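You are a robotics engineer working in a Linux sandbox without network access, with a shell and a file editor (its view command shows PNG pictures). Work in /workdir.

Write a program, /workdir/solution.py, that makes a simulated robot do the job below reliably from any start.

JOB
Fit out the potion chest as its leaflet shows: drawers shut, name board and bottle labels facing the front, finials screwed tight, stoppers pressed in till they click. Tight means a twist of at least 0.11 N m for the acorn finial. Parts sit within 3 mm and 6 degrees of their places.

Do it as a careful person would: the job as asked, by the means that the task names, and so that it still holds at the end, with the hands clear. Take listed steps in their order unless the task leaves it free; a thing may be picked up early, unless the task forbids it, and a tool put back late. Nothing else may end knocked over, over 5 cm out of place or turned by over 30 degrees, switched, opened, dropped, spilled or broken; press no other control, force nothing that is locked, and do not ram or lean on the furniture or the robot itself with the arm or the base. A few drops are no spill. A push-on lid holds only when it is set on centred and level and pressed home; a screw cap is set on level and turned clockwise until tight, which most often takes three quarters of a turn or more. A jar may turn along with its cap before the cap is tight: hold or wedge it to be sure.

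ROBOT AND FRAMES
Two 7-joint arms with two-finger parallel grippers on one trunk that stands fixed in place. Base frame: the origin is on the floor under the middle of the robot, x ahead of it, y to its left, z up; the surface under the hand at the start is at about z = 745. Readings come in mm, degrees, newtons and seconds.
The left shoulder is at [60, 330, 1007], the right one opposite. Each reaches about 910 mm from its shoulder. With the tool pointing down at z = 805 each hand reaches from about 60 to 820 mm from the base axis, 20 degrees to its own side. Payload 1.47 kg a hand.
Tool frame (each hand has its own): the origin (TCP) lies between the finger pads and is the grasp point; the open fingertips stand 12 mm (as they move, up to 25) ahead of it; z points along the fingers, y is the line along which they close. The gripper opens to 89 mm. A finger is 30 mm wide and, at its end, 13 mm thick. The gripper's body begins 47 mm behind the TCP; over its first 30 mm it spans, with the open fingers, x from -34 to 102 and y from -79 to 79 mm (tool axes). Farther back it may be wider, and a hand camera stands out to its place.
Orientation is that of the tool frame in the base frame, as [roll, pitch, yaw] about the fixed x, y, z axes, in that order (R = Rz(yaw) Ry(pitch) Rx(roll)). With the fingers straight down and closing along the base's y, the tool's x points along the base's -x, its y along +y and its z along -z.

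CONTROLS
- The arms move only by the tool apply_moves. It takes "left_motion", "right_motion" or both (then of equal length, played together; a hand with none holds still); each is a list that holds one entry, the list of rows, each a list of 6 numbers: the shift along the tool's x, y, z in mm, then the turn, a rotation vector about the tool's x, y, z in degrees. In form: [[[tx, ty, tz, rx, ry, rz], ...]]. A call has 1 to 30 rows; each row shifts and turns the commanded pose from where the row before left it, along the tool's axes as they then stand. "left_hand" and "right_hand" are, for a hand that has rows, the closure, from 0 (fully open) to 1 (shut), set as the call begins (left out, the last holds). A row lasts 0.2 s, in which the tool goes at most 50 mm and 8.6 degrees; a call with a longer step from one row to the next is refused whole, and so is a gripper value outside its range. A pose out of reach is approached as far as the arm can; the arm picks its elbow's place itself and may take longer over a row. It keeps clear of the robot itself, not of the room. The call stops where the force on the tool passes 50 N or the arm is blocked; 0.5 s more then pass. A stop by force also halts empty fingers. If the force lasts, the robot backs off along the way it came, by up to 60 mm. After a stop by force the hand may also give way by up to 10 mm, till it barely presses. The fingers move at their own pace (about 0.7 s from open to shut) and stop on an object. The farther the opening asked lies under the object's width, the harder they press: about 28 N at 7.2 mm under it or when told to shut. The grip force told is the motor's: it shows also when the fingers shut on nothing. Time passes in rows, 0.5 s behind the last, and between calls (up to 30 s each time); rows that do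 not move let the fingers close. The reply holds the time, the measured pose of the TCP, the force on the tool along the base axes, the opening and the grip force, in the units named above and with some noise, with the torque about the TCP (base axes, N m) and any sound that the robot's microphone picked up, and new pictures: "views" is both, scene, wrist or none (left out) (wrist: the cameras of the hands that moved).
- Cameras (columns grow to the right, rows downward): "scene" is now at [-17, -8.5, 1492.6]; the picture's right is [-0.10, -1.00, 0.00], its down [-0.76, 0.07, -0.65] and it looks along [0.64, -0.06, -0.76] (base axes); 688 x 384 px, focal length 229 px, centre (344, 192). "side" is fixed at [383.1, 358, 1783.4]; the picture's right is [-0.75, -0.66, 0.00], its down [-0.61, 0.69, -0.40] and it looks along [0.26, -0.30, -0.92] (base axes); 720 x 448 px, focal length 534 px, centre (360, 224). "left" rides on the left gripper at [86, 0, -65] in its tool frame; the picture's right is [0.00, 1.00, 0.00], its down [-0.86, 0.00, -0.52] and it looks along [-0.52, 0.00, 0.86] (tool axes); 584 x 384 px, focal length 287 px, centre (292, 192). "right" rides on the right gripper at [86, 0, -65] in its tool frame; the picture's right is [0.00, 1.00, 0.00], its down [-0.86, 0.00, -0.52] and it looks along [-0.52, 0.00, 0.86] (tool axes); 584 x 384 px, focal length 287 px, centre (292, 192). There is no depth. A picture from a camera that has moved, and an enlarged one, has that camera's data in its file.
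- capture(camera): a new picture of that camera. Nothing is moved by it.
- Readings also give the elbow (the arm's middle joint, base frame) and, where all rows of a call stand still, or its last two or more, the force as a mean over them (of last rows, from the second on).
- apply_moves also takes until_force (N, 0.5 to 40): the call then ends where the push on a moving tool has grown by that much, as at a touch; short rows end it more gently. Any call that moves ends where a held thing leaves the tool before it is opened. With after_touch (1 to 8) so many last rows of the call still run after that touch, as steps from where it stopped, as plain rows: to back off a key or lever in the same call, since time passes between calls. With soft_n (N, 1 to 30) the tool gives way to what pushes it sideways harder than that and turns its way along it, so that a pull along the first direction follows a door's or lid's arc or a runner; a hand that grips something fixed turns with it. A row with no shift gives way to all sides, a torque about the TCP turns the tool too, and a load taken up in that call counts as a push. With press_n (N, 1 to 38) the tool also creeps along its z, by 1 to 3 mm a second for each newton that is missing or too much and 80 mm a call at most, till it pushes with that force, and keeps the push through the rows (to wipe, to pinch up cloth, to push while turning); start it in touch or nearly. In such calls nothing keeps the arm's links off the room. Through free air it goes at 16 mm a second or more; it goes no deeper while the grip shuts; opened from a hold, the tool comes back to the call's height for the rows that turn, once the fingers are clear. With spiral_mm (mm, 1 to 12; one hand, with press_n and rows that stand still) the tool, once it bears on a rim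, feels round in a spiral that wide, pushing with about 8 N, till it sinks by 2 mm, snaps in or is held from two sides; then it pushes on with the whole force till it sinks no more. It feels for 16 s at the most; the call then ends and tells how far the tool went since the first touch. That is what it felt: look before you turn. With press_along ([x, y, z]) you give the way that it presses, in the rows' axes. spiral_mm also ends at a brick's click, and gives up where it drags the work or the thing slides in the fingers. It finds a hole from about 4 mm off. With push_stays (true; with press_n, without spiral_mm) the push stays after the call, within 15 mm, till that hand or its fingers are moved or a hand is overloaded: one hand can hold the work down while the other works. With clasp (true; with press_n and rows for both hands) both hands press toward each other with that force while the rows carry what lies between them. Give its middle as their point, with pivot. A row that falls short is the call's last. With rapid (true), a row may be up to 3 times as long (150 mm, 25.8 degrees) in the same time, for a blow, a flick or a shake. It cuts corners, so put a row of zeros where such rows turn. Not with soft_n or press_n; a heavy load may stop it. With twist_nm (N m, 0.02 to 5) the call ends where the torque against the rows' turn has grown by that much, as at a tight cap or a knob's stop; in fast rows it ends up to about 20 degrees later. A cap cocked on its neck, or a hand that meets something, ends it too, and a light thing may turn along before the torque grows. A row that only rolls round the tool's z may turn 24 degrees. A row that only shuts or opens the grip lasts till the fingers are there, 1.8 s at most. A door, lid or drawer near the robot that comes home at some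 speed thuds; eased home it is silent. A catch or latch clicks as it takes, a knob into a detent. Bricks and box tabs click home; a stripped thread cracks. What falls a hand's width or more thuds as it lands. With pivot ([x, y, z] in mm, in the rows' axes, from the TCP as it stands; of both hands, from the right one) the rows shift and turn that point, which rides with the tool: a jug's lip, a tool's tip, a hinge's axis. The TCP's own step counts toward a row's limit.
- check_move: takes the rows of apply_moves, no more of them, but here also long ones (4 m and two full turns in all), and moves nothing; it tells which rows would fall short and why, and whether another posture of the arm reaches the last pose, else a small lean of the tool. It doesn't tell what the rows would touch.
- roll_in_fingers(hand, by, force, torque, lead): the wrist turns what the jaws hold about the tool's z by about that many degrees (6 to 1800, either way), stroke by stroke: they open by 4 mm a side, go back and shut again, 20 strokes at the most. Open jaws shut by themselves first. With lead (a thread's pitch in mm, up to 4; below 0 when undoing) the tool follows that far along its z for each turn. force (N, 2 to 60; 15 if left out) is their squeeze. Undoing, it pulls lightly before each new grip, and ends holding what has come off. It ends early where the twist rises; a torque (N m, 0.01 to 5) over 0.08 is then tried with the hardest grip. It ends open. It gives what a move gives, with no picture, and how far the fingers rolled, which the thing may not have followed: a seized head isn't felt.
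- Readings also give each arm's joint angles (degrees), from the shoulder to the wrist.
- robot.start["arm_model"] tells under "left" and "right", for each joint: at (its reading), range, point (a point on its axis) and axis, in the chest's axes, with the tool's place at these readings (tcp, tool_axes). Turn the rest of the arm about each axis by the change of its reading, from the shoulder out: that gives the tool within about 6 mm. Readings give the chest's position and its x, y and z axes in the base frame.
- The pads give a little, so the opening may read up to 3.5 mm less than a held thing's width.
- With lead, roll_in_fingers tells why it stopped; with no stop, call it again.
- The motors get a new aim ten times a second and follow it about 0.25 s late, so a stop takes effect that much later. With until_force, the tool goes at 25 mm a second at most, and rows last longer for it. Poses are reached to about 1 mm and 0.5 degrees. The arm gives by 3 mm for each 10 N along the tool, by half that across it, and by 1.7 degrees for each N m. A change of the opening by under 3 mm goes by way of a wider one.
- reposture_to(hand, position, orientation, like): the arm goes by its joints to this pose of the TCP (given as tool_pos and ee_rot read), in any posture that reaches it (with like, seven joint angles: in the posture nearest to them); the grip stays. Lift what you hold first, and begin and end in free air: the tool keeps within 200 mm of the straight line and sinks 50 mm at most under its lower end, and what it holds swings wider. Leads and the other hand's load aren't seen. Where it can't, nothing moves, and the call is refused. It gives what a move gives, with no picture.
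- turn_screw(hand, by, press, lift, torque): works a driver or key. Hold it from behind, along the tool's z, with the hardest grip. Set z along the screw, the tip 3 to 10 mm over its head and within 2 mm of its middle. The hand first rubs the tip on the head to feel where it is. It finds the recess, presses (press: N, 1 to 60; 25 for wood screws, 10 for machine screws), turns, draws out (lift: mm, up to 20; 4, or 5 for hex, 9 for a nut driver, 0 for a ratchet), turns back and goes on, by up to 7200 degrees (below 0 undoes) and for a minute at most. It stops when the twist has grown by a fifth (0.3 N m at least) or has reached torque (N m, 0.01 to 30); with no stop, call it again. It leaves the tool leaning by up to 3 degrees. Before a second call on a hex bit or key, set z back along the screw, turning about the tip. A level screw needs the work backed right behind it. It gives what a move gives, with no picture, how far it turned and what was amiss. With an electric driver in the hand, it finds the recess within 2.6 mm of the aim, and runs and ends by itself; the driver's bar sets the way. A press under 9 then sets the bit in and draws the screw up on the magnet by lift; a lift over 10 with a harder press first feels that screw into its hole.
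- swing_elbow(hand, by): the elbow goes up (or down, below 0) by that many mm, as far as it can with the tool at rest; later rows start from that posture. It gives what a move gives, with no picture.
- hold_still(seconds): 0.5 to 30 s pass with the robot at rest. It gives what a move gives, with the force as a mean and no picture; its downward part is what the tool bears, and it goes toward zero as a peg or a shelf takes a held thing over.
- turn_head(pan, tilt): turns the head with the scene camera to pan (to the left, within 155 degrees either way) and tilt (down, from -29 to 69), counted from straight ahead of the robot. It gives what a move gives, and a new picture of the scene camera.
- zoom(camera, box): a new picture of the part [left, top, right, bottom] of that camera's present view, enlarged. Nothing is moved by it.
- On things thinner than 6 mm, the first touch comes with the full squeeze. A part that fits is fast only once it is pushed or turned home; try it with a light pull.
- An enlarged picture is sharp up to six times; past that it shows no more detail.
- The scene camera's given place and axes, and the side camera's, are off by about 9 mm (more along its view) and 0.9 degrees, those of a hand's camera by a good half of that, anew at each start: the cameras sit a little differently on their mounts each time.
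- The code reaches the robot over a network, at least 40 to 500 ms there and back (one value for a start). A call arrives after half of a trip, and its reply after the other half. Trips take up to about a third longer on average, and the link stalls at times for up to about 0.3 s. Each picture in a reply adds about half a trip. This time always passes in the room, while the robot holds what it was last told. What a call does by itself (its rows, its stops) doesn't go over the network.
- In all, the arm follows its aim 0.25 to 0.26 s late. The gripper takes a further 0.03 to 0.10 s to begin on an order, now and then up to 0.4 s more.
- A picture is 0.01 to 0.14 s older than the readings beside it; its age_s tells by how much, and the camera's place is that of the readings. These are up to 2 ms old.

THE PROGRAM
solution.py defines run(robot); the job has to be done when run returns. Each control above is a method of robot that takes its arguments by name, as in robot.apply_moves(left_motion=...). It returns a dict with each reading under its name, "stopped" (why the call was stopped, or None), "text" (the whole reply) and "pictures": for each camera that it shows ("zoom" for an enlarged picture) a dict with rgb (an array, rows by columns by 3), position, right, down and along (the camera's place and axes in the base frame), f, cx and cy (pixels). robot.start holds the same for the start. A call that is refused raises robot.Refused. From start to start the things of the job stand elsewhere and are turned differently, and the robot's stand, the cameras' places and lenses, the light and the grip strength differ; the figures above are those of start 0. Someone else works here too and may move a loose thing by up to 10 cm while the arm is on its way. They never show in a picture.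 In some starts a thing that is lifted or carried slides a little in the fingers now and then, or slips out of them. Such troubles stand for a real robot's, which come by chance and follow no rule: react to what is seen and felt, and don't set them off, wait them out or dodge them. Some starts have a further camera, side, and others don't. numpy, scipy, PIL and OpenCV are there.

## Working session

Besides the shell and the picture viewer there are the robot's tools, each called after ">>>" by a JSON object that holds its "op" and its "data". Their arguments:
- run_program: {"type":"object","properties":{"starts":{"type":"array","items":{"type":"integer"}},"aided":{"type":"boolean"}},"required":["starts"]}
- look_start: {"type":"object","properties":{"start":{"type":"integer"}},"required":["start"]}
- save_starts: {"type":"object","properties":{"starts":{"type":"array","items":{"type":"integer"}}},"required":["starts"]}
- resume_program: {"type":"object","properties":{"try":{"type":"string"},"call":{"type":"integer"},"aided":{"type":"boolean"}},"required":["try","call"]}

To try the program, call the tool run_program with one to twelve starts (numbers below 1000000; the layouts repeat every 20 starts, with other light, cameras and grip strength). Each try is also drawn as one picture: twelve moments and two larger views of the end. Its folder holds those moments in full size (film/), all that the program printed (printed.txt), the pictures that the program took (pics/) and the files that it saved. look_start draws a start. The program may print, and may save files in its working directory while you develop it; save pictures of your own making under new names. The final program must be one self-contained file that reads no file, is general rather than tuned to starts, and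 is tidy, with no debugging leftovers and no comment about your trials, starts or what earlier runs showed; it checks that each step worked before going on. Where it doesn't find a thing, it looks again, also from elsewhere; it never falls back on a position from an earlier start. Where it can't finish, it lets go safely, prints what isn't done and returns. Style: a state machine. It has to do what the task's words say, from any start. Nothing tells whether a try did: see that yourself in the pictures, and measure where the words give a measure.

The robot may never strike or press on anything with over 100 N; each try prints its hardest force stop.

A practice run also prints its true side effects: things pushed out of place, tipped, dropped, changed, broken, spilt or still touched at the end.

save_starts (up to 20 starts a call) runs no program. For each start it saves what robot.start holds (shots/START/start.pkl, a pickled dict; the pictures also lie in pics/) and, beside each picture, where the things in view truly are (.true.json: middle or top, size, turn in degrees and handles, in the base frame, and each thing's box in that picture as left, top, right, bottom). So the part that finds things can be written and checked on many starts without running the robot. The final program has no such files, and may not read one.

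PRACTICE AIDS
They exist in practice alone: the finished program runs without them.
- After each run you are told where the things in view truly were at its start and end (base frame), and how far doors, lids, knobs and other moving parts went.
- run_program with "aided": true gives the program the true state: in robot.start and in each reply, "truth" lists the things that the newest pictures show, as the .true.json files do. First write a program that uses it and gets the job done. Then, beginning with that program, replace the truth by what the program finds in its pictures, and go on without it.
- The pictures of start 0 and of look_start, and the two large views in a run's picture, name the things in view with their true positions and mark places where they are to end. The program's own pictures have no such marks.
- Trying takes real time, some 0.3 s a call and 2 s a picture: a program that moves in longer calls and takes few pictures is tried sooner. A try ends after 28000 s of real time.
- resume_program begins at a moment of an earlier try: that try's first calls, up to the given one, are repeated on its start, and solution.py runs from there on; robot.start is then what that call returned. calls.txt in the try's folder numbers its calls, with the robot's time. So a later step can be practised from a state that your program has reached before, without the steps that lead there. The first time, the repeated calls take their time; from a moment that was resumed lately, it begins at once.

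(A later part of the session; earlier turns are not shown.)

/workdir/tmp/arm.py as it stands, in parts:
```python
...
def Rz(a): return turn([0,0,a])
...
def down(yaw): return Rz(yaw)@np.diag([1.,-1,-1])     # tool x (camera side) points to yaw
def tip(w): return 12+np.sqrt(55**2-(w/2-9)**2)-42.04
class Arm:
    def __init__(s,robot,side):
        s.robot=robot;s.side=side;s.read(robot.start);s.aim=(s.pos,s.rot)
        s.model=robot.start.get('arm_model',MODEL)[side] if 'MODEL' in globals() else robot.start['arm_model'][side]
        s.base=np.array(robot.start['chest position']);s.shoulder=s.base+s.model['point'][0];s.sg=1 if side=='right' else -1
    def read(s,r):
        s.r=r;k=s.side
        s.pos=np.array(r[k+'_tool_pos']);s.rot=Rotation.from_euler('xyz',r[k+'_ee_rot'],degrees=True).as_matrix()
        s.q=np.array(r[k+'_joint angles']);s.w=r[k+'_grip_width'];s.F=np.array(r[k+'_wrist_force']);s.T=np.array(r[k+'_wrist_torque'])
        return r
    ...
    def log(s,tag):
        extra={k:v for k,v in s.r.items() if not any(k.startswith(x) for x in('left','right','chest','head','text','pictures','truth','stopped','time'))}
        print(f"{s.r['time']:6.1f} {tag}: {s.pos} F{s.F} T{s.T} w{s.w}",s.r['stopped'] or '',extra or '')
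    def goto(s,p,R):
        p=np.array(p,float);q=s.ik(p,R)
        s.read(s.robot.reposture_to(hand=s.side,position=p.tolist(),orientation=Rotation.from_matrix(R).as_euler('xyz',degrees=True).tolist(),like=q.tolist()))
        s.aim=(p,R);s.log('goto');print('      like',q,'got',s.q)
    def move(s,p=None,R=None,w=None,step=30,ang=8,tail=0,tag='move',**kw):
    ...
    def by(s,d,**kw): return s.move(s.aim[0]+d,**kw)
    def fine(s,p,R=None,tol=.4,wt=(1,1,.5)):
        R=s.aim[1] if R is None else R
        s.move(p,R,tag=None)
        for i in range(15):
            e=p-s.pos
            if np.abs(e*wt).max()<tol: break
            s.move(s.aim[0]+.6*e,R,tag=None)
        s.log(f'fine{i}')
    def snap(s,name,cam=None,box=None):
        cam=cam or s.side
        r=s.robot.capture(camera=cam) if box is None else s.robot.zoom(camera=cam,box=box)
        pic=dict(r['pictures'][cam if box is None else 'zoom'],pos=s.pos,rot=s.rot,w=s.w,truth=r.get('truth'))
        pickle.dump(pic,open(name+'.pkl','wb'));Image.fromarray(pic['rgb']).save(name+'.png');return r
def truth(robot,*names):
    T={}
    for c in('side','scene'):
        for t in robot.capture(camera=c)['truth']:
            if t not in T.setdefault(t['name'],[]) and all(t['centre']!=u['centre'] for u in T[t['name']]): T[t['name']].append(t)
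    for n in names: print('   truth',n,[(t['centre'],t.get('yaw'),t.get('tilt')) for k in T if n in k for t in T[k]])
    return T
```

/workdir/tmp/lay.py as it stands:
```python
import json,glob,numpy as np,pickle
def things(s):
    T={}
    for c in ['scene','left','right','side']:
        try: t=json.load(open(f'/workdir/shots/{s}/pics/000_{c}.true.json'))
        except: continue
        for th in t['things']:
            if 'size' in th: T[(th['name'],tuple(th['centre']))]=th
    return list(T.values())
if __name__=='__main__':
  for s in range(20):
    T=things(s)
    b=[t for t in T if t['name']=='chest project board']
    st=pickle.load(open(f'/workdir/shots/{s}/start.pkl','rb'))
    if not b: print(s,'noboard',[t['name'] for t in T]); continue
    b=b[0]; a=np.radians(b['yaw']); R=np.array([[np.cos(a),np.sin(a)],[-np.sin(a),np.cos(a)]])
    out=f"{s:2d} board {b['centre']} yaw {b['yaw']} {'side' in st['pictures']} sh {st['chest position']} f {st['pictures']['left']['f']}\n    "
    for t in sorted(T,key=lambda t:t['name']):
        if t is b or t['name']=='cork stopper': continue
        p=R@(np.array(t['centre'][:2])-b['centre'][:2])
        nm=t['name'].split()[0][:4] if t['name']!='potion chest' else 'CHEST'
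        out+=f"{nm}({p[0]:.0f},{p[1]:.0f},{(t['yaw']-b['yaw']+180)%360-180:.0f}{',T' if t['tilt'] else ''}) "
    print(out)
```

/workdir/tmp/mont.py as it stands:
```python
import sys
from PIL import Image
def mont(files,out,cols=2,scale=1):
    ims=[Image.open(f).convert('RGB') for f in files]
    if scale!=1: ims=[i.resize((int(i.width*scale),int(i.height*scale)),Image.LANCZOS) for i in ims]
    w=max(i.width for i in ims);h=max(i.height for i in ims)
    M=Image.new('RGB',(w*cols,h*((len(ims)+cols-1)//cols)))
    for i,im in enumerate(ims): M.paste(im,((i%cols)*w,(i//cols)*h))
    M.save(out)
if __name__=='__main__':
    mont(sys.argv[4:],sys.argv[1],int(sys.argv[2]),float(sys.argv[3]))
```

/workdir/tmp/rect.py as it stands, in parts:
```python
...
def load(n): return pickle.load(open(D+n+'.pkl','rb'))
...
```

View /workdir/tmp/m.png

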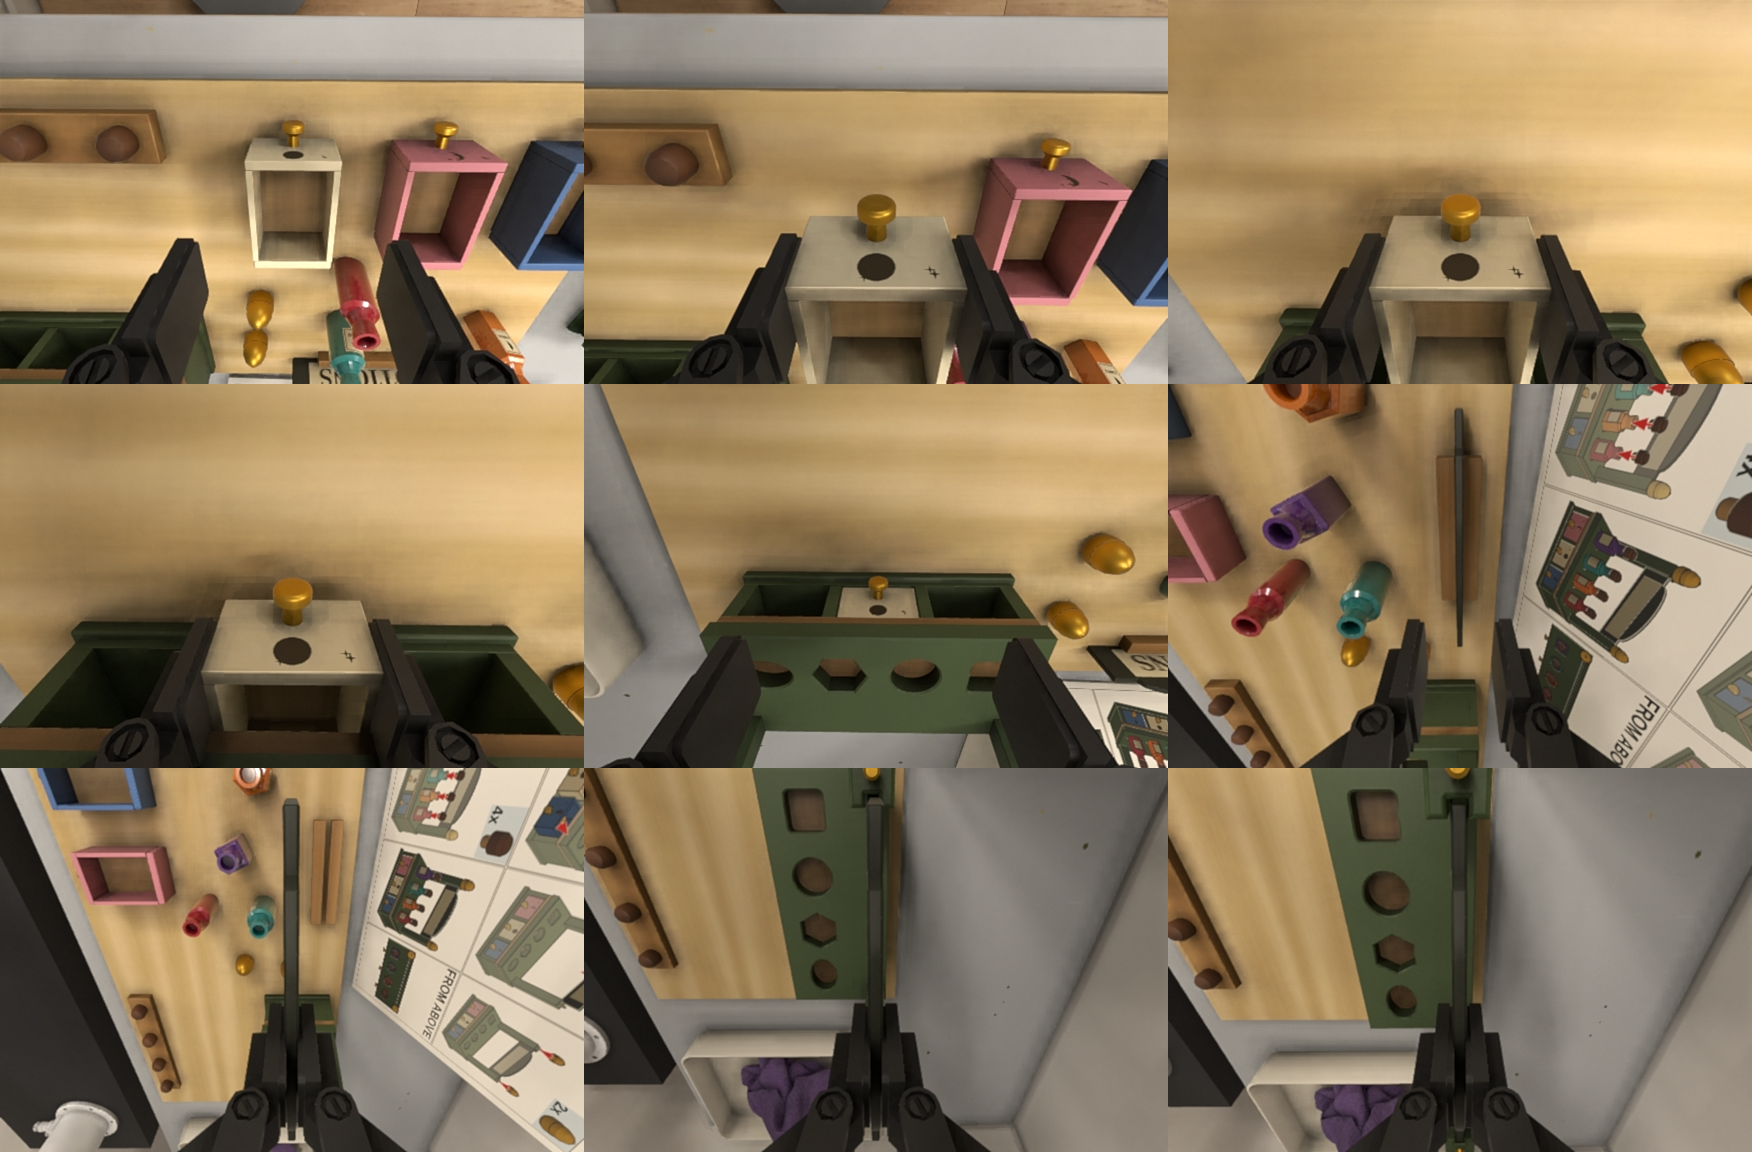

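```bash
cd /workdir
python3 - <<'E'
import pickle
s=open('tmp/arm.py').read()
m=pickle.load(open('shots/0/start.pkl','rb'))['arm_model']
s=s.replace("class Arm:","MODEL="+repr(m)+"\nclass Arm:")
s=s.replace("s.r['stopped'] or '',extra or '')","s.r['stopped'] or '',[l for l in s.r['text'].split('\\n') if not l.startswith(('left_','right_','chest ','head ','time:','left joints','right joints'))] or '')")
open('tmp/arm.py','w').write(s)
E
cat tmp/arm.py > solution.py; cat >> solution.py <<'E'
Z=754.3
def run(robot):
    robot.start=robot.hold_still(seconds=0.5)
    L=Arm(robot,'left');A=Arm(robot,'right')
    T=truth(robot);c=T['potion chest'][0];C=np.array([*c['centre'][:2],Z]);yaw=c['yaw']
    ch=lambda v:C+Rz(yaw)@v
    for k,sx in enumerate((-1,1)):
        d=T['acorn finial'][k];D=np.array([*d['centre'][:2],Z]);g=np.array([0,0,31.]);G=D+g
        A.goto([400,50,1030],down(150))
        A.goto(G+[0,0,110],down(150));A.move(w=40);A.snap('f0');A.move(G);A.move(w=0,tail=3);A.snap('f1')
        A.move([*G[:2],1030],tail=2);A.snap('f2')
        p=ch([97.5*sx,39,201+2]+g);A.move(p+[0,0,20],down(150));A.fine(p);A.snap('f3')
        for k in (4,4): A.by([0,0,-k],until_force=3,tail=2,step=2)
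        A.snap('f4')
        for i in range(4):
            A.read(robot.roll_in_fingers(hand='right',by=720,force=15,torque=0.15,lead=1.25));A.log('roll');A.aim=(A.pos,A.rot)
            A.snap(f'f5{i}')
            truth(robot,'potion chest','finial')
            if 'twist' in A.r['text'] or 'tight' in A.r['text']: break
        A.move(w=40,tail=2);A.move([*A.pos[:2],1030])
    d=T['red potion bottle'][0];D=np.array([*d['centre'][:2],Z]);g=np.array([0,0,60.]);G=D+g
    A.goto([*G[:2],950],down(d['yaw']-90));A.move(w=50);A.snap('b0');A.move(G);A.move(w=0,tail=3);A.snap('b1')
    A.by([0,0,90],tail=2);A.snap('b2')
    A.goto([400,0,930],down(yaw-90))
    p=ch([75,-13.15,77+2]+g);A.move(p+[-40,0,30]);A.move(p+[0,0,20]);A.fine(p);A.snap('b3')
    for k in (4,4,5,4): A.by([0,0,-k],until_force=3,tail=2,step=2)
    A.move(w=45,tail=2);A.by([0,0,60]);A.snap('b4')
    T2=truth(robot,'potion chest','red')
    d=T['cork stopper'][1];D=np.array([*d['centre'][:2],Z+2.5]);g=np.array([0,0,36.]);G=D+g
    A.goto(G+[0,0,100],down(yaw-90));A.move(w=40);A.snap('c0');A.move(G);A.move(w=0,tail=3);A.snap('c1')
    A.by([0,0,140],tail=2);A.snap('c2');A.snap('c2z',box=[219,190,365,286])
    p=ch([75,-13.15,64+70+2]+g);A.move(p+[0,0,10]);A.fine(p);A.snap('c3')
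    for k in range(9): A.by([0,0,-2],until_force=25,tail=2,step=1)
    A.snap('c4');A.move(w=40,tail=2);A.by([0,0,40]);A.snap('c5')
    T2=truth(robot,'potion chest','red','cork')
E
```

```text
(no output)
```

>>> {"op": "resume_program", "data": {"try": "008_start8", "call": 77, "aided": true}}

```text
start 8: the program ran to its end; ended at 480 s after 114 calls; force stops 0; side effects: none; picture: runs/009_start8/film.png
truly, at the start (base frame, mm): potion chest middle [520.0, -80.0, 854.0], turned -90.0 degrees; pink chest drawer middle [319.0, 215.0, 773.0], turned -90.0 degrees; cream chest drawer middle [319.0, 120.0, 773.0], turned -90.0 degrees; blue chest drawer middle [319.0, 310.0, 773.0], turned -90.0 degrees; potions name board middle [552.0, 210.0, 783.0], turned -90.0 degrees; purple potion bottle middle [452.0, 240.0, 789.0], turned -65.0 degrees; teal potion bottle middle [477.0, 170.0, 789.0], turned -120.0 degrees; orange potion bottle middle [477.0, 310.0, 789.0], turned -105.0 degrees; red potion bottle middle [406.0, 172.0, 789.0], turned 50.0 degrees; acorn finial middle [447.0, 90.0, 770.0], turned 90.0 degrees; acorn finial middle [509.0, 82.0, 770.0], turned 140.0 degrees; cork stopper middle [282.0, 10.0, 770.0], turned 90.0 degrees; cork stopper middle [282.0, -50.0, 770.0], turned 90.0 degrees; cork stopper middle [282.0, -110.0, 770.0], turned 90.0 degrees; cork stopper middle [282.0, -170.0, 770.0], turned 90.0 degrees; chest project board middle [417.0, 60.0, 755.0], turned -90.0 degrees
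truly, at the end (base frame, mm): potion chest middle [522.0, -81.0, 854.0], turned -90.0 degrees; pink chest drawer middle [319.0, 215.0, 773.0], turned -90.0 degrees; cream chest drawer middle [513.0, -81.0, 789.0], turned -89.0 degrees; blue chest drawer middle [319.0, 310.0, 773.0], turned -90.0 degrees; potions name board middle [560.0, -81.0, 931.0], turned -90.0 degrees; purple potion bottle middle [452.0, 240.0, 789.0], turned -65.0 degrees; teal potion bottle middle [477.0, 170.0, 789.0], turned -120.0 degrees; orange potion bottle middle [477.0, 310.0, 789.0], turned -105.0 degrees; red potion bottle middle [508.0, -155.0, 853.0], turned -91.0 degrees; acorn finial middle [559.0, 17.0, 961.0], turned 89.0 degrees; acorn finial middle [561.0, -178.0, 961.0], turned 143.0 degrees; cork stopper middle [282.0, 10.0, 770.0], turned 90.0 degrees; cork stopper middle [508.0, -155.0, 892.0], turned 90.0 degrees; cork stopper middle [282.0, -110.0, 770.0], turned 90.0 degrees; cork stopper middle [282.0, -170.0, 770.0], turned 90.0 degrees; chest project board middle [417.0, 60.0, 755.0], turned -90.0 degrees
 -0.6  0.1] T[-0.04 -0.05  0.  ] w36.2 stopped in row 2 (right hand): the force on the tool changed by as much as was asked; the commanded pose now lies on the row's line, as far along as the tool got ["stopped in row 2 (right hand): the force on the tool changed by as much as was asked; the commanded pose now lies on the row's line, as far along as the tool got"]
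 450.1 move: [ 507.7 -154.4  890.5] F[-0.2 -0.7  0.6] T[ 0.   -0.01  0.  ] w44.8  
 451.1 move: [ 507.4 -155.5  949.5] F[-0.2  0.1 -0.2] T[ 0.03 -0.04 -0.01] w44.8  
   truth potion chest [([522.0, -81.0, 854.0], -90.0, 0)]
   truth red [([508.0, -155.0, 853.0], -91.0, 0)]
 453.5 goto: [282.6 -49.8 892.9] F[0.  0.1 0.4] T[0.02 0.   0.02] w44.8  
      like [  51.6   -15.82    0.    146.32    0.01   49.49 -128.39] got [  50.7  -15.9    0.8  146.4    0.2   49.3 -128.5]
 454.5 move: [282.6 -49.8 892.9] F[ 0.  -0.1  0. ] T[0.01 0.01 0.01] w39.7  
 456.1 move: [282.6 -50.7 794. ] F[ 0.4 -0.5 -0.6] T[ 0.01 -0.03  0.02] w39.7  
 457.6 move: [282.5 -50.8 793.9] F[ 0.5 -0.6 -0.1] T[0.01 0.01 0.  ] w21.1  
 459.9 move: [282.3 -50.5 933.7] F[-0.2  0.4  0.2] T[0.   0.02 0.02] w21.1  
 462.7 move: [ 507.2 -154.7  936.2] F[0.7 0.4 0.6] T[-0.03 -0.03 -0.01] w21.1  
 463.6 fine0: [ 507.1 -154.7  926.5] F[-0.6  0.4 -0.2] T[ 0.03 -0.01  0.01] w21.1  
 465.2 move: [ 507.1 -155.7  925.4] F[ 1.2  0.9 -0.4] T[-0.01  0.02 -0.03] w21.1  
 466.6 move: [ 507.4 -155.6  922.7] F[-0.2 -0.5  0.4] T[ 0.   -0.02 -0.03] w21.1  
 467.9 move: [ 507.6 -155.4  920.7] F[ 0.6 -0.3  0.7] T[ 0.04 -0.04  0.02] w21.1  
 469.3 move: [ 508.  -155.5  918.8] F[-0.6  0.1 -0.1] T[0.   0.01 0.02] w21.1  
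 470.6 move: [ 507.  -155.5  917. ] F[ 1.2 -0.2 -0.1] T[-0.01  0.   -0.04] w21.1  
 472.2 move: [ 507.7 -155.7  915.1] F[ 0.9 -0.7  0.5] T[-0.07 -0.05 -0.01] w21.1  ['heard: snap']
 473.5 move: [ 508.4 -155.1  914.6] F[ 0.1 -0.7  3.7] T[-0.07  0.07  0.01] w20.8  
 474.9 move: [ 508.6 -154.9  914.5] F[-0.6 -1.1  6.5] T[-0.07  0.03  0.  ] w20.8  
 476.2 move: [ 508.9 -154.5  914.7] F[-0.9 -1.8  9.5] T[-0.11  0.04  0.03] w20.8  
 478.2 move: [ 508.7 -154.6  914.8] F[-0.3 -0.6 -0.2] T[ 0.   -0.02  0.02] w39.9  
 479.2 move: [ 507.8 -155.   948. ] F[-1.4  0.3  0.5] T[-0.03 -0.02 -0.01] w39.9  
   truth potion chest [([522.0, -81.0, 854.0], -90.0, 0)]
   truth red [([508.0, -155.0, 853.0], -91.0, 0)]
   truth cork [([282.0, 10.0, 770.0], 90.0, 0), ([508.0, -155.0, 892.0], 90.0, 0), ([282.0, -110.0, 770.0], 90.0, 0), ([282.0, -170.0, 770.0], 90.0, 0)]
```

```bash
cd /workdir/runs/009*; grep -v "like" printed.txt | cut -c1-330 | head -75
```

```text
  89.0 goto: [ 401.    49.3 1029.8] F[ 0.2 -0.7  0.3] T[0.   0.02 0.03] w88.8  
  90.8 goto: [447.3  89.6 895.7] F[0.3 0.5 0.3] T[0.01 0.03 0.02] w88.8  
  92.0 move: [447.3  89.6 895.8] F[ 0.2 -0.3  0.1] T[-0.03 -0.02 -0.01] w39.8  
  93.7 move: [446.7  89.8 785.9] F[-0.2  0.5  0.2] T[ 0.01 -0.02  0.01] w39.8  
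  95.5 move: [446.7  89.9 785.9] F[ 0.5 -0.2  0.1] T[0.02 0.02 0.03] w23.9  
  98.4 move: [ 446.4   89.7 1031.5] F[ 0.4 -0.1 -1. ] T[ 0.02 -0.02  0.01] w23.9  
 100.3 move: [ 559.3   16.2 1008.5] F[ 1.  -0.8 -0.1] T[0.05 0.02 0.01] w23.9  
 102.0 fine1: [558.7  17.5 988.7] F[ 1.   0.  -0.4] T[0. 0. 0.] w23.9  
 104.3 move: [558.7  18.  985.4] F[-2.1  1.   1.5] T[0.01 0.   0.  ] w23.9  
 105.5 move: [557.9  18.1 981.9] F[-1.8 -0.3  1. ] T[-0.01 -0.02  0.03] w23.9 stopped in row 3 (right hand): the force on the tool changed by as much as was asked; the commanded pose now lies on the row's line, as far along as the tool got ["stopped in row 3 (right hand): the force on the tool changed by as much as was asked; th
 145.9 roll: [558.2  18.  979.9] F[ 0.6 -0.6 -0.3] T[ 0.01  0.03 -0.03] w37.3  ['fingers rolled: 720.0', 'strokes: 5']
   truth potion chest [([520.0, -80.0, 854.0], -90.0, 0)]
   truth finial [([559.0, 18.0, 965.0], 83.0, 0), ([509.0, 82.0, 770.0], 140.0, 0)]
 196.2 roll: [560.   18.4 978.5] F[-0.4 -0.2 -0.5] T[ 0.05 -0.02  0.  ] w37.3  ['fingers rolled: 720.0', 'strokes: 6']
   truth potion chest [([521.0, -79.0, 854.0], -90.0, 0)]
   truth finial [([560.0, 18.0, 963.0], 82.0, 0), ([509.0, 82.0, 770.0], 140.0, 0)]
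 253.9 roll: [560.4  19.1 977.3] F[-0.3 -0.2 -0.7] T[-0.02 -0.01 -0.01] w37.3 the twist at the wrist rose to the torque asked for ['fingers rolled: 695.0', 'strokes: 7', 'stopped: the twist at the wrist rose to the torque asked for']
   truth potion chest [([522.0, -79.0, 854.0], -90.0, 0)]
   truth finial [([560.0, 18.0, 961.0], 88.0, 0), ([509.0, 82.0, 770.0], 140.0, 0)]
 255.4 move: [560.4  19.1 977.3] F[ 0.3  0.4 -0.1] T[ 0.01  0.03 -0.04] w40.3  
 256.5 move: [ 560.3   19.1 1029.8] F[-0.3 -1.  -0.5] T[-0.01  0.    0.  ] w40.3  
 259.6 goto: [ 399.7   49.5 1029.7] F[-0.7  0.4 -0.8] T[ 0.    0.03 -0.02] w40.3  
 260.8 goto: [509.8  82.2 895.5] F[ 0.2 -0.1  0. ] T[-0.01  0.02  0.  ] w40.3  
 261.6 move: [509.5  81.6 894.7] F[ 0.  -0.7 -0.4] T[0.   0.01 0.03] w40.3  
 263.1 move: [509.6  82.2 785.5] F[-0.4  0.4  0. ] T[ 0.    0.01 -0.05] w40.3  
 264.7 move: [509.2  81.8 785.1] F[-0.5  0.2 -0.6] T[-0.02  0.    0.  ] w25.5  
 267.7 move: [ 508.7   81.5 1029.4] F[ 0.9  0.5 -0.8] T[ 0.   -0.02 -0.04] w25.5  
 270.2 move: [ 559.5 -177.9 1008.9] F[-0.9  1.1 -0.6] T[-0.06 -0.01 -0.01] w25.5  
 272.5 fine2: [ 559.4 -177.4  988.4] F[-1.   0.1 -0.3] T[ 0.02  0.01 -0.04] w25.5  
 274.1 move: [ 558.9 -177.2  984.6] F[1.2 0.1 1.3] T[-0.01 -0.02 -0.02] w25.5  
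 275.2 move: [ 559.4 -177.   981.3] F[ 2.3  0.5 -0.2] T[-0.01 -0.04  0.01] w25.5 stopped in row 3 (right hand): the force on the tool changed by as much as was asked; the commanded pose now lies on the row's line, as far along as the tool got ["stopped in row 3 (right hand): the force on the tool changed by as much as was asked;
 315.4 roll: [ 560.5 -177.4  979. ] F[0.1 0.9 0.5] T[0.   0.01 0.  ] w38.3  ['fingers rolled: 720.0', 'strokes: 5']
   truth potion chest [([522.0, -80.0, 854.0], -90.0, 0)]
   truth finial [([560.0, 18.0, 961.0], 88.0, 0), ([560.0, -177.0, 965.0], 136.0, 0)]
 364.8 roll: [ 560.5 -177.   976.6] F[-0.7  0.4 -0.5] T[ 0.   -0.01 -0.01] w38.3  ['fingers rolled: 720.0', 'strokes: 6']
   truth potion chest [([522.0, -80.0, 854.0], -90.0, 0)]
   truth finial [([559.0, 17.0, 961.0], 89.0, 0), ([561.0, -178.0, 963.0], 127.0, 0)]
 421.7 roll: [ 561.4 -176.6  974.4] F[ 0.1 -0.2 -0.2] T[ 0.05  0.02 -0.01] w37.4 the twist at the wrist rose to the torque asked for ['fingers rolled: 688.0', 'strokes: 7', 'stopped: the twist at the wrist rose to the torque asked for']
   truth potion chest [([522.0, -81.0, 854.0], -90.0, 0)]
   truth finial [([559.0, 17.0, 961.0], 89.0, 0), ([560.0, -178.0, 961.0], 143.0, 0)]
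 423.3 move: [ 561.3 -176.6  974.4] F[ 0.4  0.3 -0.5] T[-0.04 -0.01  0.  ] w40.5  
 424.4 move: [ 560.8 -176.2 1030.2] F[-0.1 -0.2  0.4] T[-0.03  0.   -0.01] w40.5  
 427.2 goto: [405.9 172.1 950.2] F[ 0.1 -0.5  0.2] T[-0.02 -0.03  0.01] w40.5  
 428.2 move: [405.8 171.9 950. ] F[-0.2  0.1  0.2] T[0.   0.02 0.02] w50.5  
 430.0 move: [406.1 172.3 815.3] F[-0.9  0.1  0.3] T[-0.03  0.02 -0.01] w50.5  
 431.7 move: [406.1 171.9 814.6] F[0.9 0.4 0.6] T[ 0.   -0.01  0.01] w36.2  
 433.5 move: [405.1 171.2 903.9] F[-0.6  0.  -0.1] T[0.02 0.   0.01] w36.2  
 439.0 goto: [400.5  -0.5 929.3] F[ 0.1 -0.9 -1. ] T[ 0.   -0.02  0.  ] w36.2  
 440.9 move: [ 465.6 -155.9  922.3] F[-0.1 -0.1 -0.7] T[ 0.   -0.02  0.01] w36.2  
 442.6 move: [ 506.  -155.3  913.2] F[ 0.6  0.9 -0.8] T[-0.03  0.03 -0.01] w36.2  
 444.1 fine1: [ 507.  -155.1  893.7] F[ 0.2 -0.1 -0.6] T[-0.01  0.01  0.  ] w36.2  
 445.4 move: [ 506.8 -154.6  891.1] F[-0.4  0.5 -0.2] T[-0.06 -0.03 -0.01] w36.2 stopped in row 3 (right hand): the force on the tool changed by as much as was asked; the commanded pose now lies on the row's line, as far along as the tool got ["stopped in row 3 (right hand): the force on the tool changed by as much as was asked;
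 446.6 move: [ 507.8 -154.5  890.6] F[0.3 0.4 0.1] T[-0.06  0.    0.03] w36.2 stopped in row 3 (right hand): the force on the tool changed by as much as was asked; the commanded pose now lies on the row's line, as far along as the tool got ["stopped in row 3 (right hand): the force on the tool changed by as much as was asked; th
 447.7 move: [ 507.8 -154.4  890.5] F[0.  0.3 1.5] T[-0.03  0.    0.02] w36.2 stopped in row 3 (right hand): the force on the tool changed by as much as was asked; the commanded pose now lies on the row's line, as far along as the tool got ["stopped in row 3 (right hand): the force on the tool changed by as much as was asked; th
 448.8 move: [ 507.7 -154.4  890.5] F[-0.5 -0.6  0.1] T[-0.04 -0.05  0.  ] w36.2 stopped in row 2 (right hand): the force on the tool changed by as much as was asked; the commanded pose now lies on the row's line, as far along as the tool got ["stopped in row 2 (right hand): the force on the tool changed by as much as was asked;
 450.1 move: [ 507.7 -154.4  890.5] F[-0.2 -0.7  0.6] T[ 0.   -0.01  0.  ] w44.8  
 451.1 move: [ 507.4 -155.5  949.5] F[-0.2  0.1 -0.2] T[ 0.03 -0.04 -0.01] w44.8  
   truth potion chest [([522.0, -81.0, 854.0], -90.0, 0)]
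   truth red [([508.0, -155.0, 853.0], -91.0, 0)]
 453.5 goto: [282.6 -49.8 892.9] F[0.  0.1 0.4] T[0.02 0.   0.02] w44.8  
 454.5 move: [282.6 -49.8 892.9] F[ 0.  -0.1  0. ] T[0.01 0.01 0.01] w39.7  
 456.1 move: [282.6 -50.7 794. ] F[ 0.4 -0.5 -0.6] T[ 0.01 -0.03  0.02] w39.7  
 457.6 move: [282.5 -50.8 793.9] F[ 0.5 -0.6 -0.1] T[0.01 0.01 0.  ] w21.1  
 459.9 move: [282.3 -50.5 933.7] F[-0.2  0.4  0.2] T[0.   0.02 0.02] w21.1  
 462.7 move: [ 507.2 -154.7  936.2] F[0.7 0.4 0.6] T[-0.03 -0.03 -0.01] w21.1  
 463.6 fine0: [ 507.1 -154.7  926.5] F[-0.6  0.4 -0.2] T[ 0.03 -0.01  0.01] w21.1  
 465.2 move: [ 507.1 -155.7  925.4] F[ 1.2  0.9 -0.4] T[-0.01  0.02 -0.03] w21.1  
 466.6 move: [ 507.4 -155.6  922.7] F[-0.2 -0.5  0.4] T[ 0.   -0.02 -0.03] w21.1  
 467.9 move: [ 507.6 -155.4  920.7] F[ 0.6 -0.3  0.7] T[ 0.04 -0.04  0.02] w21.1  
 469.3 move: [ 508.  -155.5  918.8] F[-0.6  0.1 -0.1] T[0.   0.01 0.02] w21.1  
 470.6 move: [ 507.  -155.5  917. ] F[ 1.2 -0.2 -0.1] T[-0.01  0.   -0.04] w21.1  
 472.2 move: [ 507.7 -155.7  915.1] F[ 0.9 -0.7  0.5] T[-0.07 -0.05 -0.01] w21.1  ['heard: snap']
 473.5 move: [ 508.4 -155.1  914.6] F[ 0.1 -0.7  3.7] T[-0.07  0.07  0.01] w20.8  
 474.9 move: [ 508.6 -154.9  914.5] F[-0.6 -1.1  6.5] T[-0.07  0.03  0.  ] w20.8  
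 476.2 move: [ 508.9 -154.5  914.7] F[-0.9 -1.8  9.5] T[-0.11  0.04  0.03] w20.8  
```

```bash
cd /workdir
grep -h leaflet shots/1[49]/pics/*.true.json | python3 -c "
import sys,json,re
for m in re.findall(r'\{\"name\": \"chest leaflet\".*?\}',sys.stdin.read()): print(m)"; python3 - <<'E'
import pickle,sys
sys.path.insert(0,'tmp')
from lay import things
for s in range(20):
    st=pickle.load(open(f'shots/{s}/start.pkl','rb'))
    print(s,st['left_tool_pos'],st['left_ee_rot'][2],st['right_tool_pos'],st['right_ee_rot'][2],st['head pan, tilt'],[p['f'] for p in st['pictures'].values()],st['pictures']['scene']['position'],[(t['centre'],t['yaw']) for t in things(s) if t['name']=='potions name board' and s in(14,19)])
E
cd runs/009*; python3 ../../tmp/mont.py ../../tmp/m.png 3 1 f2.png f3.png f52.png b2.png b3.png b4.png c2z.png c3.png c5.png
```

```text
{"name": "chest leaflet", "centre": [719.0, 161.0, 878.0], "size": [420.0, 193.0, 265.0], "yaw": -89.0, "tilt": 0, "foot_top_z": [745.0, 1010.0], "box": [157, 213, 459, 384]}
{"name": "chest leaflet", "centre": [719.0, 161.0, 878.0], "size": [420.0, 193.0, 265.0], "yaw": -89.0, "tilt": 0, "foot_top_z": [745.0, 1010.0], "box": [384, 225, 584, 384]}
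{"name": "chest leaflet", "centre": [719.0, 161.0, 878.0], "size": [420.0, 193.0, 265.0], "yaw": -89.0, "tilt": 0, "foot_top_z": [745.0, 1010.0], "box": [206, 70, 346, 170]}
{"name": "chest leaflet", "centre": [719.0, 161.0, 878.0], "size": [420.0, 193.0, 265.0], "yaw": -89.0, "tilt": 0, "foot_top_z": [745.0, 1010.0], "box": [222, 0, 458, 142]}
{"name": "chest leaflet", "centre": [733.0, 124.0, 878.0], "size": [420.0, 193.0, 265.0], "yaw": -90.0, "tilt": 0, "foot_top_z": [745.0, 1010.0], "box": [142, 220, 427, 384]}
{"name": "chest leaflet", "centre": [733.0, 124.0, 878.0], "size": [420.0, 193.0, 265.0], "yaw": -90.0, "tilt": 0, "foot_top_z": [745.0, 1010.0], "box": [333, 238, 584, 384]}
{"name": "chest leaflet", "centre": [733.0, 124.0, 878.0], "size": [420.0, 193.0, 265.0], "yaw": -90.0, "tilt": 0, "foot_top_z": [745.0, 1010.0], "box": [185, 59, 328, 181]}
{"name": "chest leaflet", "centre": [733.0, 124.0, 878.0], "size": [420.0, 193.0, 265.0], "yaw": -90.0, "tilt": 0, "foot_top_z": [745.0, 1010.0], "box": [325, 0, 513, 166]}
0 [349.5, 176.6, 1109.8] -180.0 [371.6, -123.4, 1108.1] 180.0 [-5.6, 49.8] [229.0, 287.1, 287.1, 534.0] [ -17.    -8.5 1492.6] []
1 [389.9, 36.5, 1089.6] -179.9 [413.2, -431.7, 1063.0] -179.9 [-17.8, 55.3] [277.0, 287.1, 287.1, 486.6] [ -26.8  -24.3 1484.7] []
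2 [387.6, 55.8, 1087.3] -179.9 [412.4, -209.8, 1056.0] -180.0 [-2.3, 54.8] [297.4, 287.1, 287.1, 448.9] [ -22.4   -3.1 1485.4] []
3 [495.5, 5.3, 1071.4] -179.9 [366.1, -283.2, 1121.8] -180.0 [-12.2, 52.5] [293.7, 287.1, 287.1, 615.4] [ -21.4  -17.4 1488.7] []
4 [368.0, 133.6, 1126.1] -180.0 [344.0, -187.0, 1107.7] -180.0 [-14.6, 54.8] [234.8, 287.1, 287.1, 570.4] [ -24.9  -20.1 1485.4] []
5 [382.9, 82.2, 1074.4] -180.0 [348.3, -179.1, 1131.3] 180.0 [2.8, 53.8] [301.0, 287.1, 287.1, 615.4] [ -21.2    3.9 1486.9] []
6 [419.0, 196.8, 1037.2] 180.0 [350.6, -175.1, 1101.8] 180.0 [-0.4, 51.3] [229.5, 287.1, 287.1, 563.3] [-1.8300e+01 -6.0000e-01  1.4904e+03] []
7 [378.0, 102.1, 1125.0] -179.9 [389.8, -249.1, 1088.9] -179.9 [-18.9, 53.2] [277.2, 287.1, 287.1, 532.8] [ -24.8  -26.4 1487.7] []
8 [398.0, 236.2, 1052.5] -179.9 [382.5, -83.6, 1103.3] -180.0 [0.6, 55.4] [299.2, 287.1, 287.1, 615.4] [-2.3200e+01  8.0000e-01  1.4845e+03] []
9 [384.6, 72.9, 1065.5] 180.0 [411.1, -212.5, 1045.8] 180.0 [-7.2, 53.2] [236.0, 287.1, 287.1, 615.4] [ -21.   -10.3 1487.8] []
10 [337.1, 199.1, 1141.6] -180.0 [371.9, -123.1, 1103.5] -180.0 [3.2, 47.8] [295.9, 287.1, 287.1, 481.2] [ -14.5    4.8 1495.7] []
11 [376.6, 107.3, 1063.2] 180.0 [459.0, -366.3, 1079.9] -180.0 [-0.5, 57.5] [250.3, 287.1, 287.1, 552.9] [-2.5700e+01 -6.0000e-01  1.4818e+03] []
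12 [456.0, 79.7, 1034.5] -180.0 [322.5, -222.5, 1140.8] 180.0 [-13.8, 51.4] [280.5, 287.1, 287.1, 615.4] [ -20.8  -20.  1490.2] []
13 [388.1, 53.4, 1076.5] -179.9 [353.4, -298.9, 1114.0] -179.9 [-3.0, 53.0] [270.6, 287.1, 287.1, 575.9] [ -20.3   -4.3 1487.9] []
14 [443.1, 133.0, 1054.0] -180.0 [394.3, -242.3, 1089.6] -179.9 [-4.4, 54.9] [266.6, 287.1, 287.1, 522.1] [ -22.7   -6.1 1485.3] [([552.0, 60.0, 783.0], -90.0)]
15 [447.7, 116.7, 1042.3] -180.0 [442.8, -238.6, 1083.1] -180.0 [-6.7, 50.4] [275.3, 287.1, 287.1, 615.4] [ -17.8  -10.  1491.8] []
16 [368.4, 133.0, 1077.1] 180.0 [365.3, -140.7, 1108.1] -180.0 [-8.2, 55.8] [246.8, 287.1, 287.1, 464.8] [ -24.4  -11.3 1484. ] []
17 [410.0, 214.6, 1054.6] -179.9 [374.2, -115.7, 1130.3] 180.0 [-1.7, 56.2] [289.4, 287.1, 287.1, 615.4] [ -24.    -2.3 1483.5] []
18 [360.1, 154.0, 1141.6] -180.0 [361.2, -151.4, 1124.1] -180.0 [4.1, 48.5] [278.2, 287.1, 287.1, 503.9] [ -15.4    6.2 1494.6] []
19 [440.1, 143.7, 1056.4] -180.0 [352.3, -171.1, 1113.3] -180.0 [-11.6, 55.0] [299.2, 287.1, 287.1, 615.4] [ -24.2  -15.9 1485.1] [([547.0, 88.0, 783.0], -89.0)]
```

View /workdir/tmp/m.png

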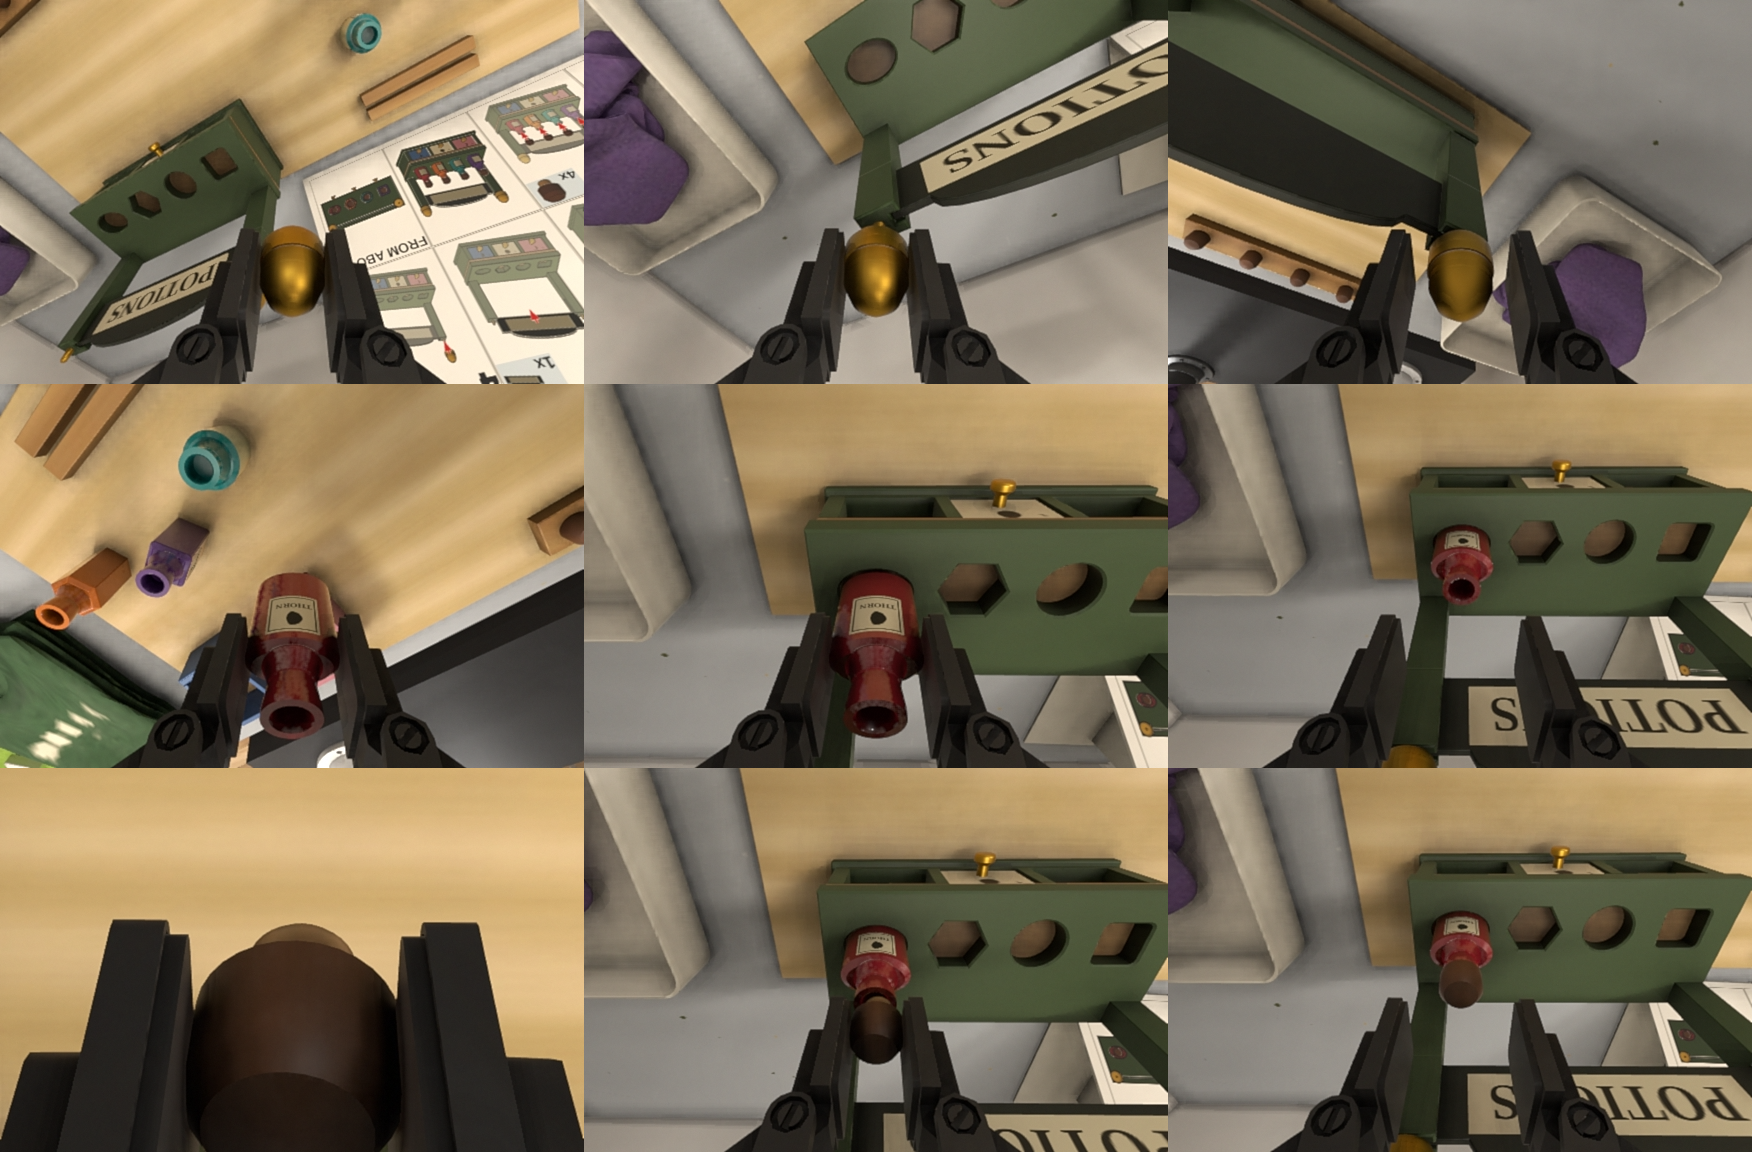

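>>> {"op": "save_starts", "data": {"starts": [20,21,22,23,24,25,26,27,28,29,30,31,32,33,34,35,36,37,38,39]}}

```text
shots/20: start.pkl, pics/000_scene.true.json, pics/000_right.true.json, pics/000_left.true.json, pics/000_side.true.json
shots/21: start.pkl, pics/000_scene.true.json, pics/000_right.true.json, pics/000_left.true.json, pics/000_side.true.json
shots/22: start.pkl, pics/000_scene.true.json, pics/000_right.true.json, pics/000_left.true.json, pics/000_side.true.json
shots/23: start.pkl, pics/000_scene.true.json, pics/000_right.true.json, pics/000_left.true.json, pics/000_side.true.json
shots/24: start.pkl, pics/000_scene.true.json, pics/000_right.true.json, pics/000_left.true.json, pics/000_side.true.json
shots/25: start.pkl, pics/000_scene.true.json, pics/000_right.true.json, pics/000_left.true.json, pics/000_side.true.json
shots/26: start.pkl, pics/000_scene.true.json, pics/000_right.true.json, pics/000_left.true.json, pics/000_side.true.json
shots/27: start.pkl, pics/000_scene.true.json, pics/000_right.true.json, pics/000_left.true.json, pics/000_side.true.json
shots/28: start.pkl, pics/000_scene.true.json, pics/000_right.true.json, pics/000_left.true.json, pics/000_side.true.json
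shots/29: start.pkl, pics/000_scene.true.json, pics/000_right.true.json, pics/000_left.true.json, pics/000_side.true.json
shots/30: start.pkl, pics/000_scene.true.json, pics/000_right.true.json, pics/000_left.true.json, pics/000_side.true.json
shots/31: start.pkl, pics/000_scene.true.json, pics/000_right.true.json, pics/000_left.true.json, pics/000_side.true.json
shots/32: start.pkl, pics/000_scene.true.json, pics/000_right.true.json, pics/000_left.true.json, pics/000_side.true.json
shots/33: start.pkl, pics/000_scene.true.json, pics/000_right.true.json, pics/000_left.true.json, pics/000_side.true.json
shots/34: start.pkl, pics/000_scene.true.json, pics/000_right.true.json, pics/000_left.true.json, pics/000_side.true.json
shots/35: start.pkl, pics/000_scene.true.json, pics/000_right.true.json, pics/000_left.true.json, pics/000_side.true.json
shots/36: start.pkl, pics/000_scene.true.json, pics/000_right.true.json, pics/000_left.true.json, pics/000_side.true.json
shots/37: start.pkl, pics/000_scene.true.json, pics/000_right.true.json, pics/000_left.true.json, pics/000_side.true.json
shots/38: start.pkl, pics/000_scene.true.json, pics/000_right.true.json, pics/000_left.true.json, pics/000_side.true.json
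shots/39: start.pkl, pics/000_scene.true.json, pics/000_right.true.json, pics/000_left.true.json, pics/000_side.true.json
```

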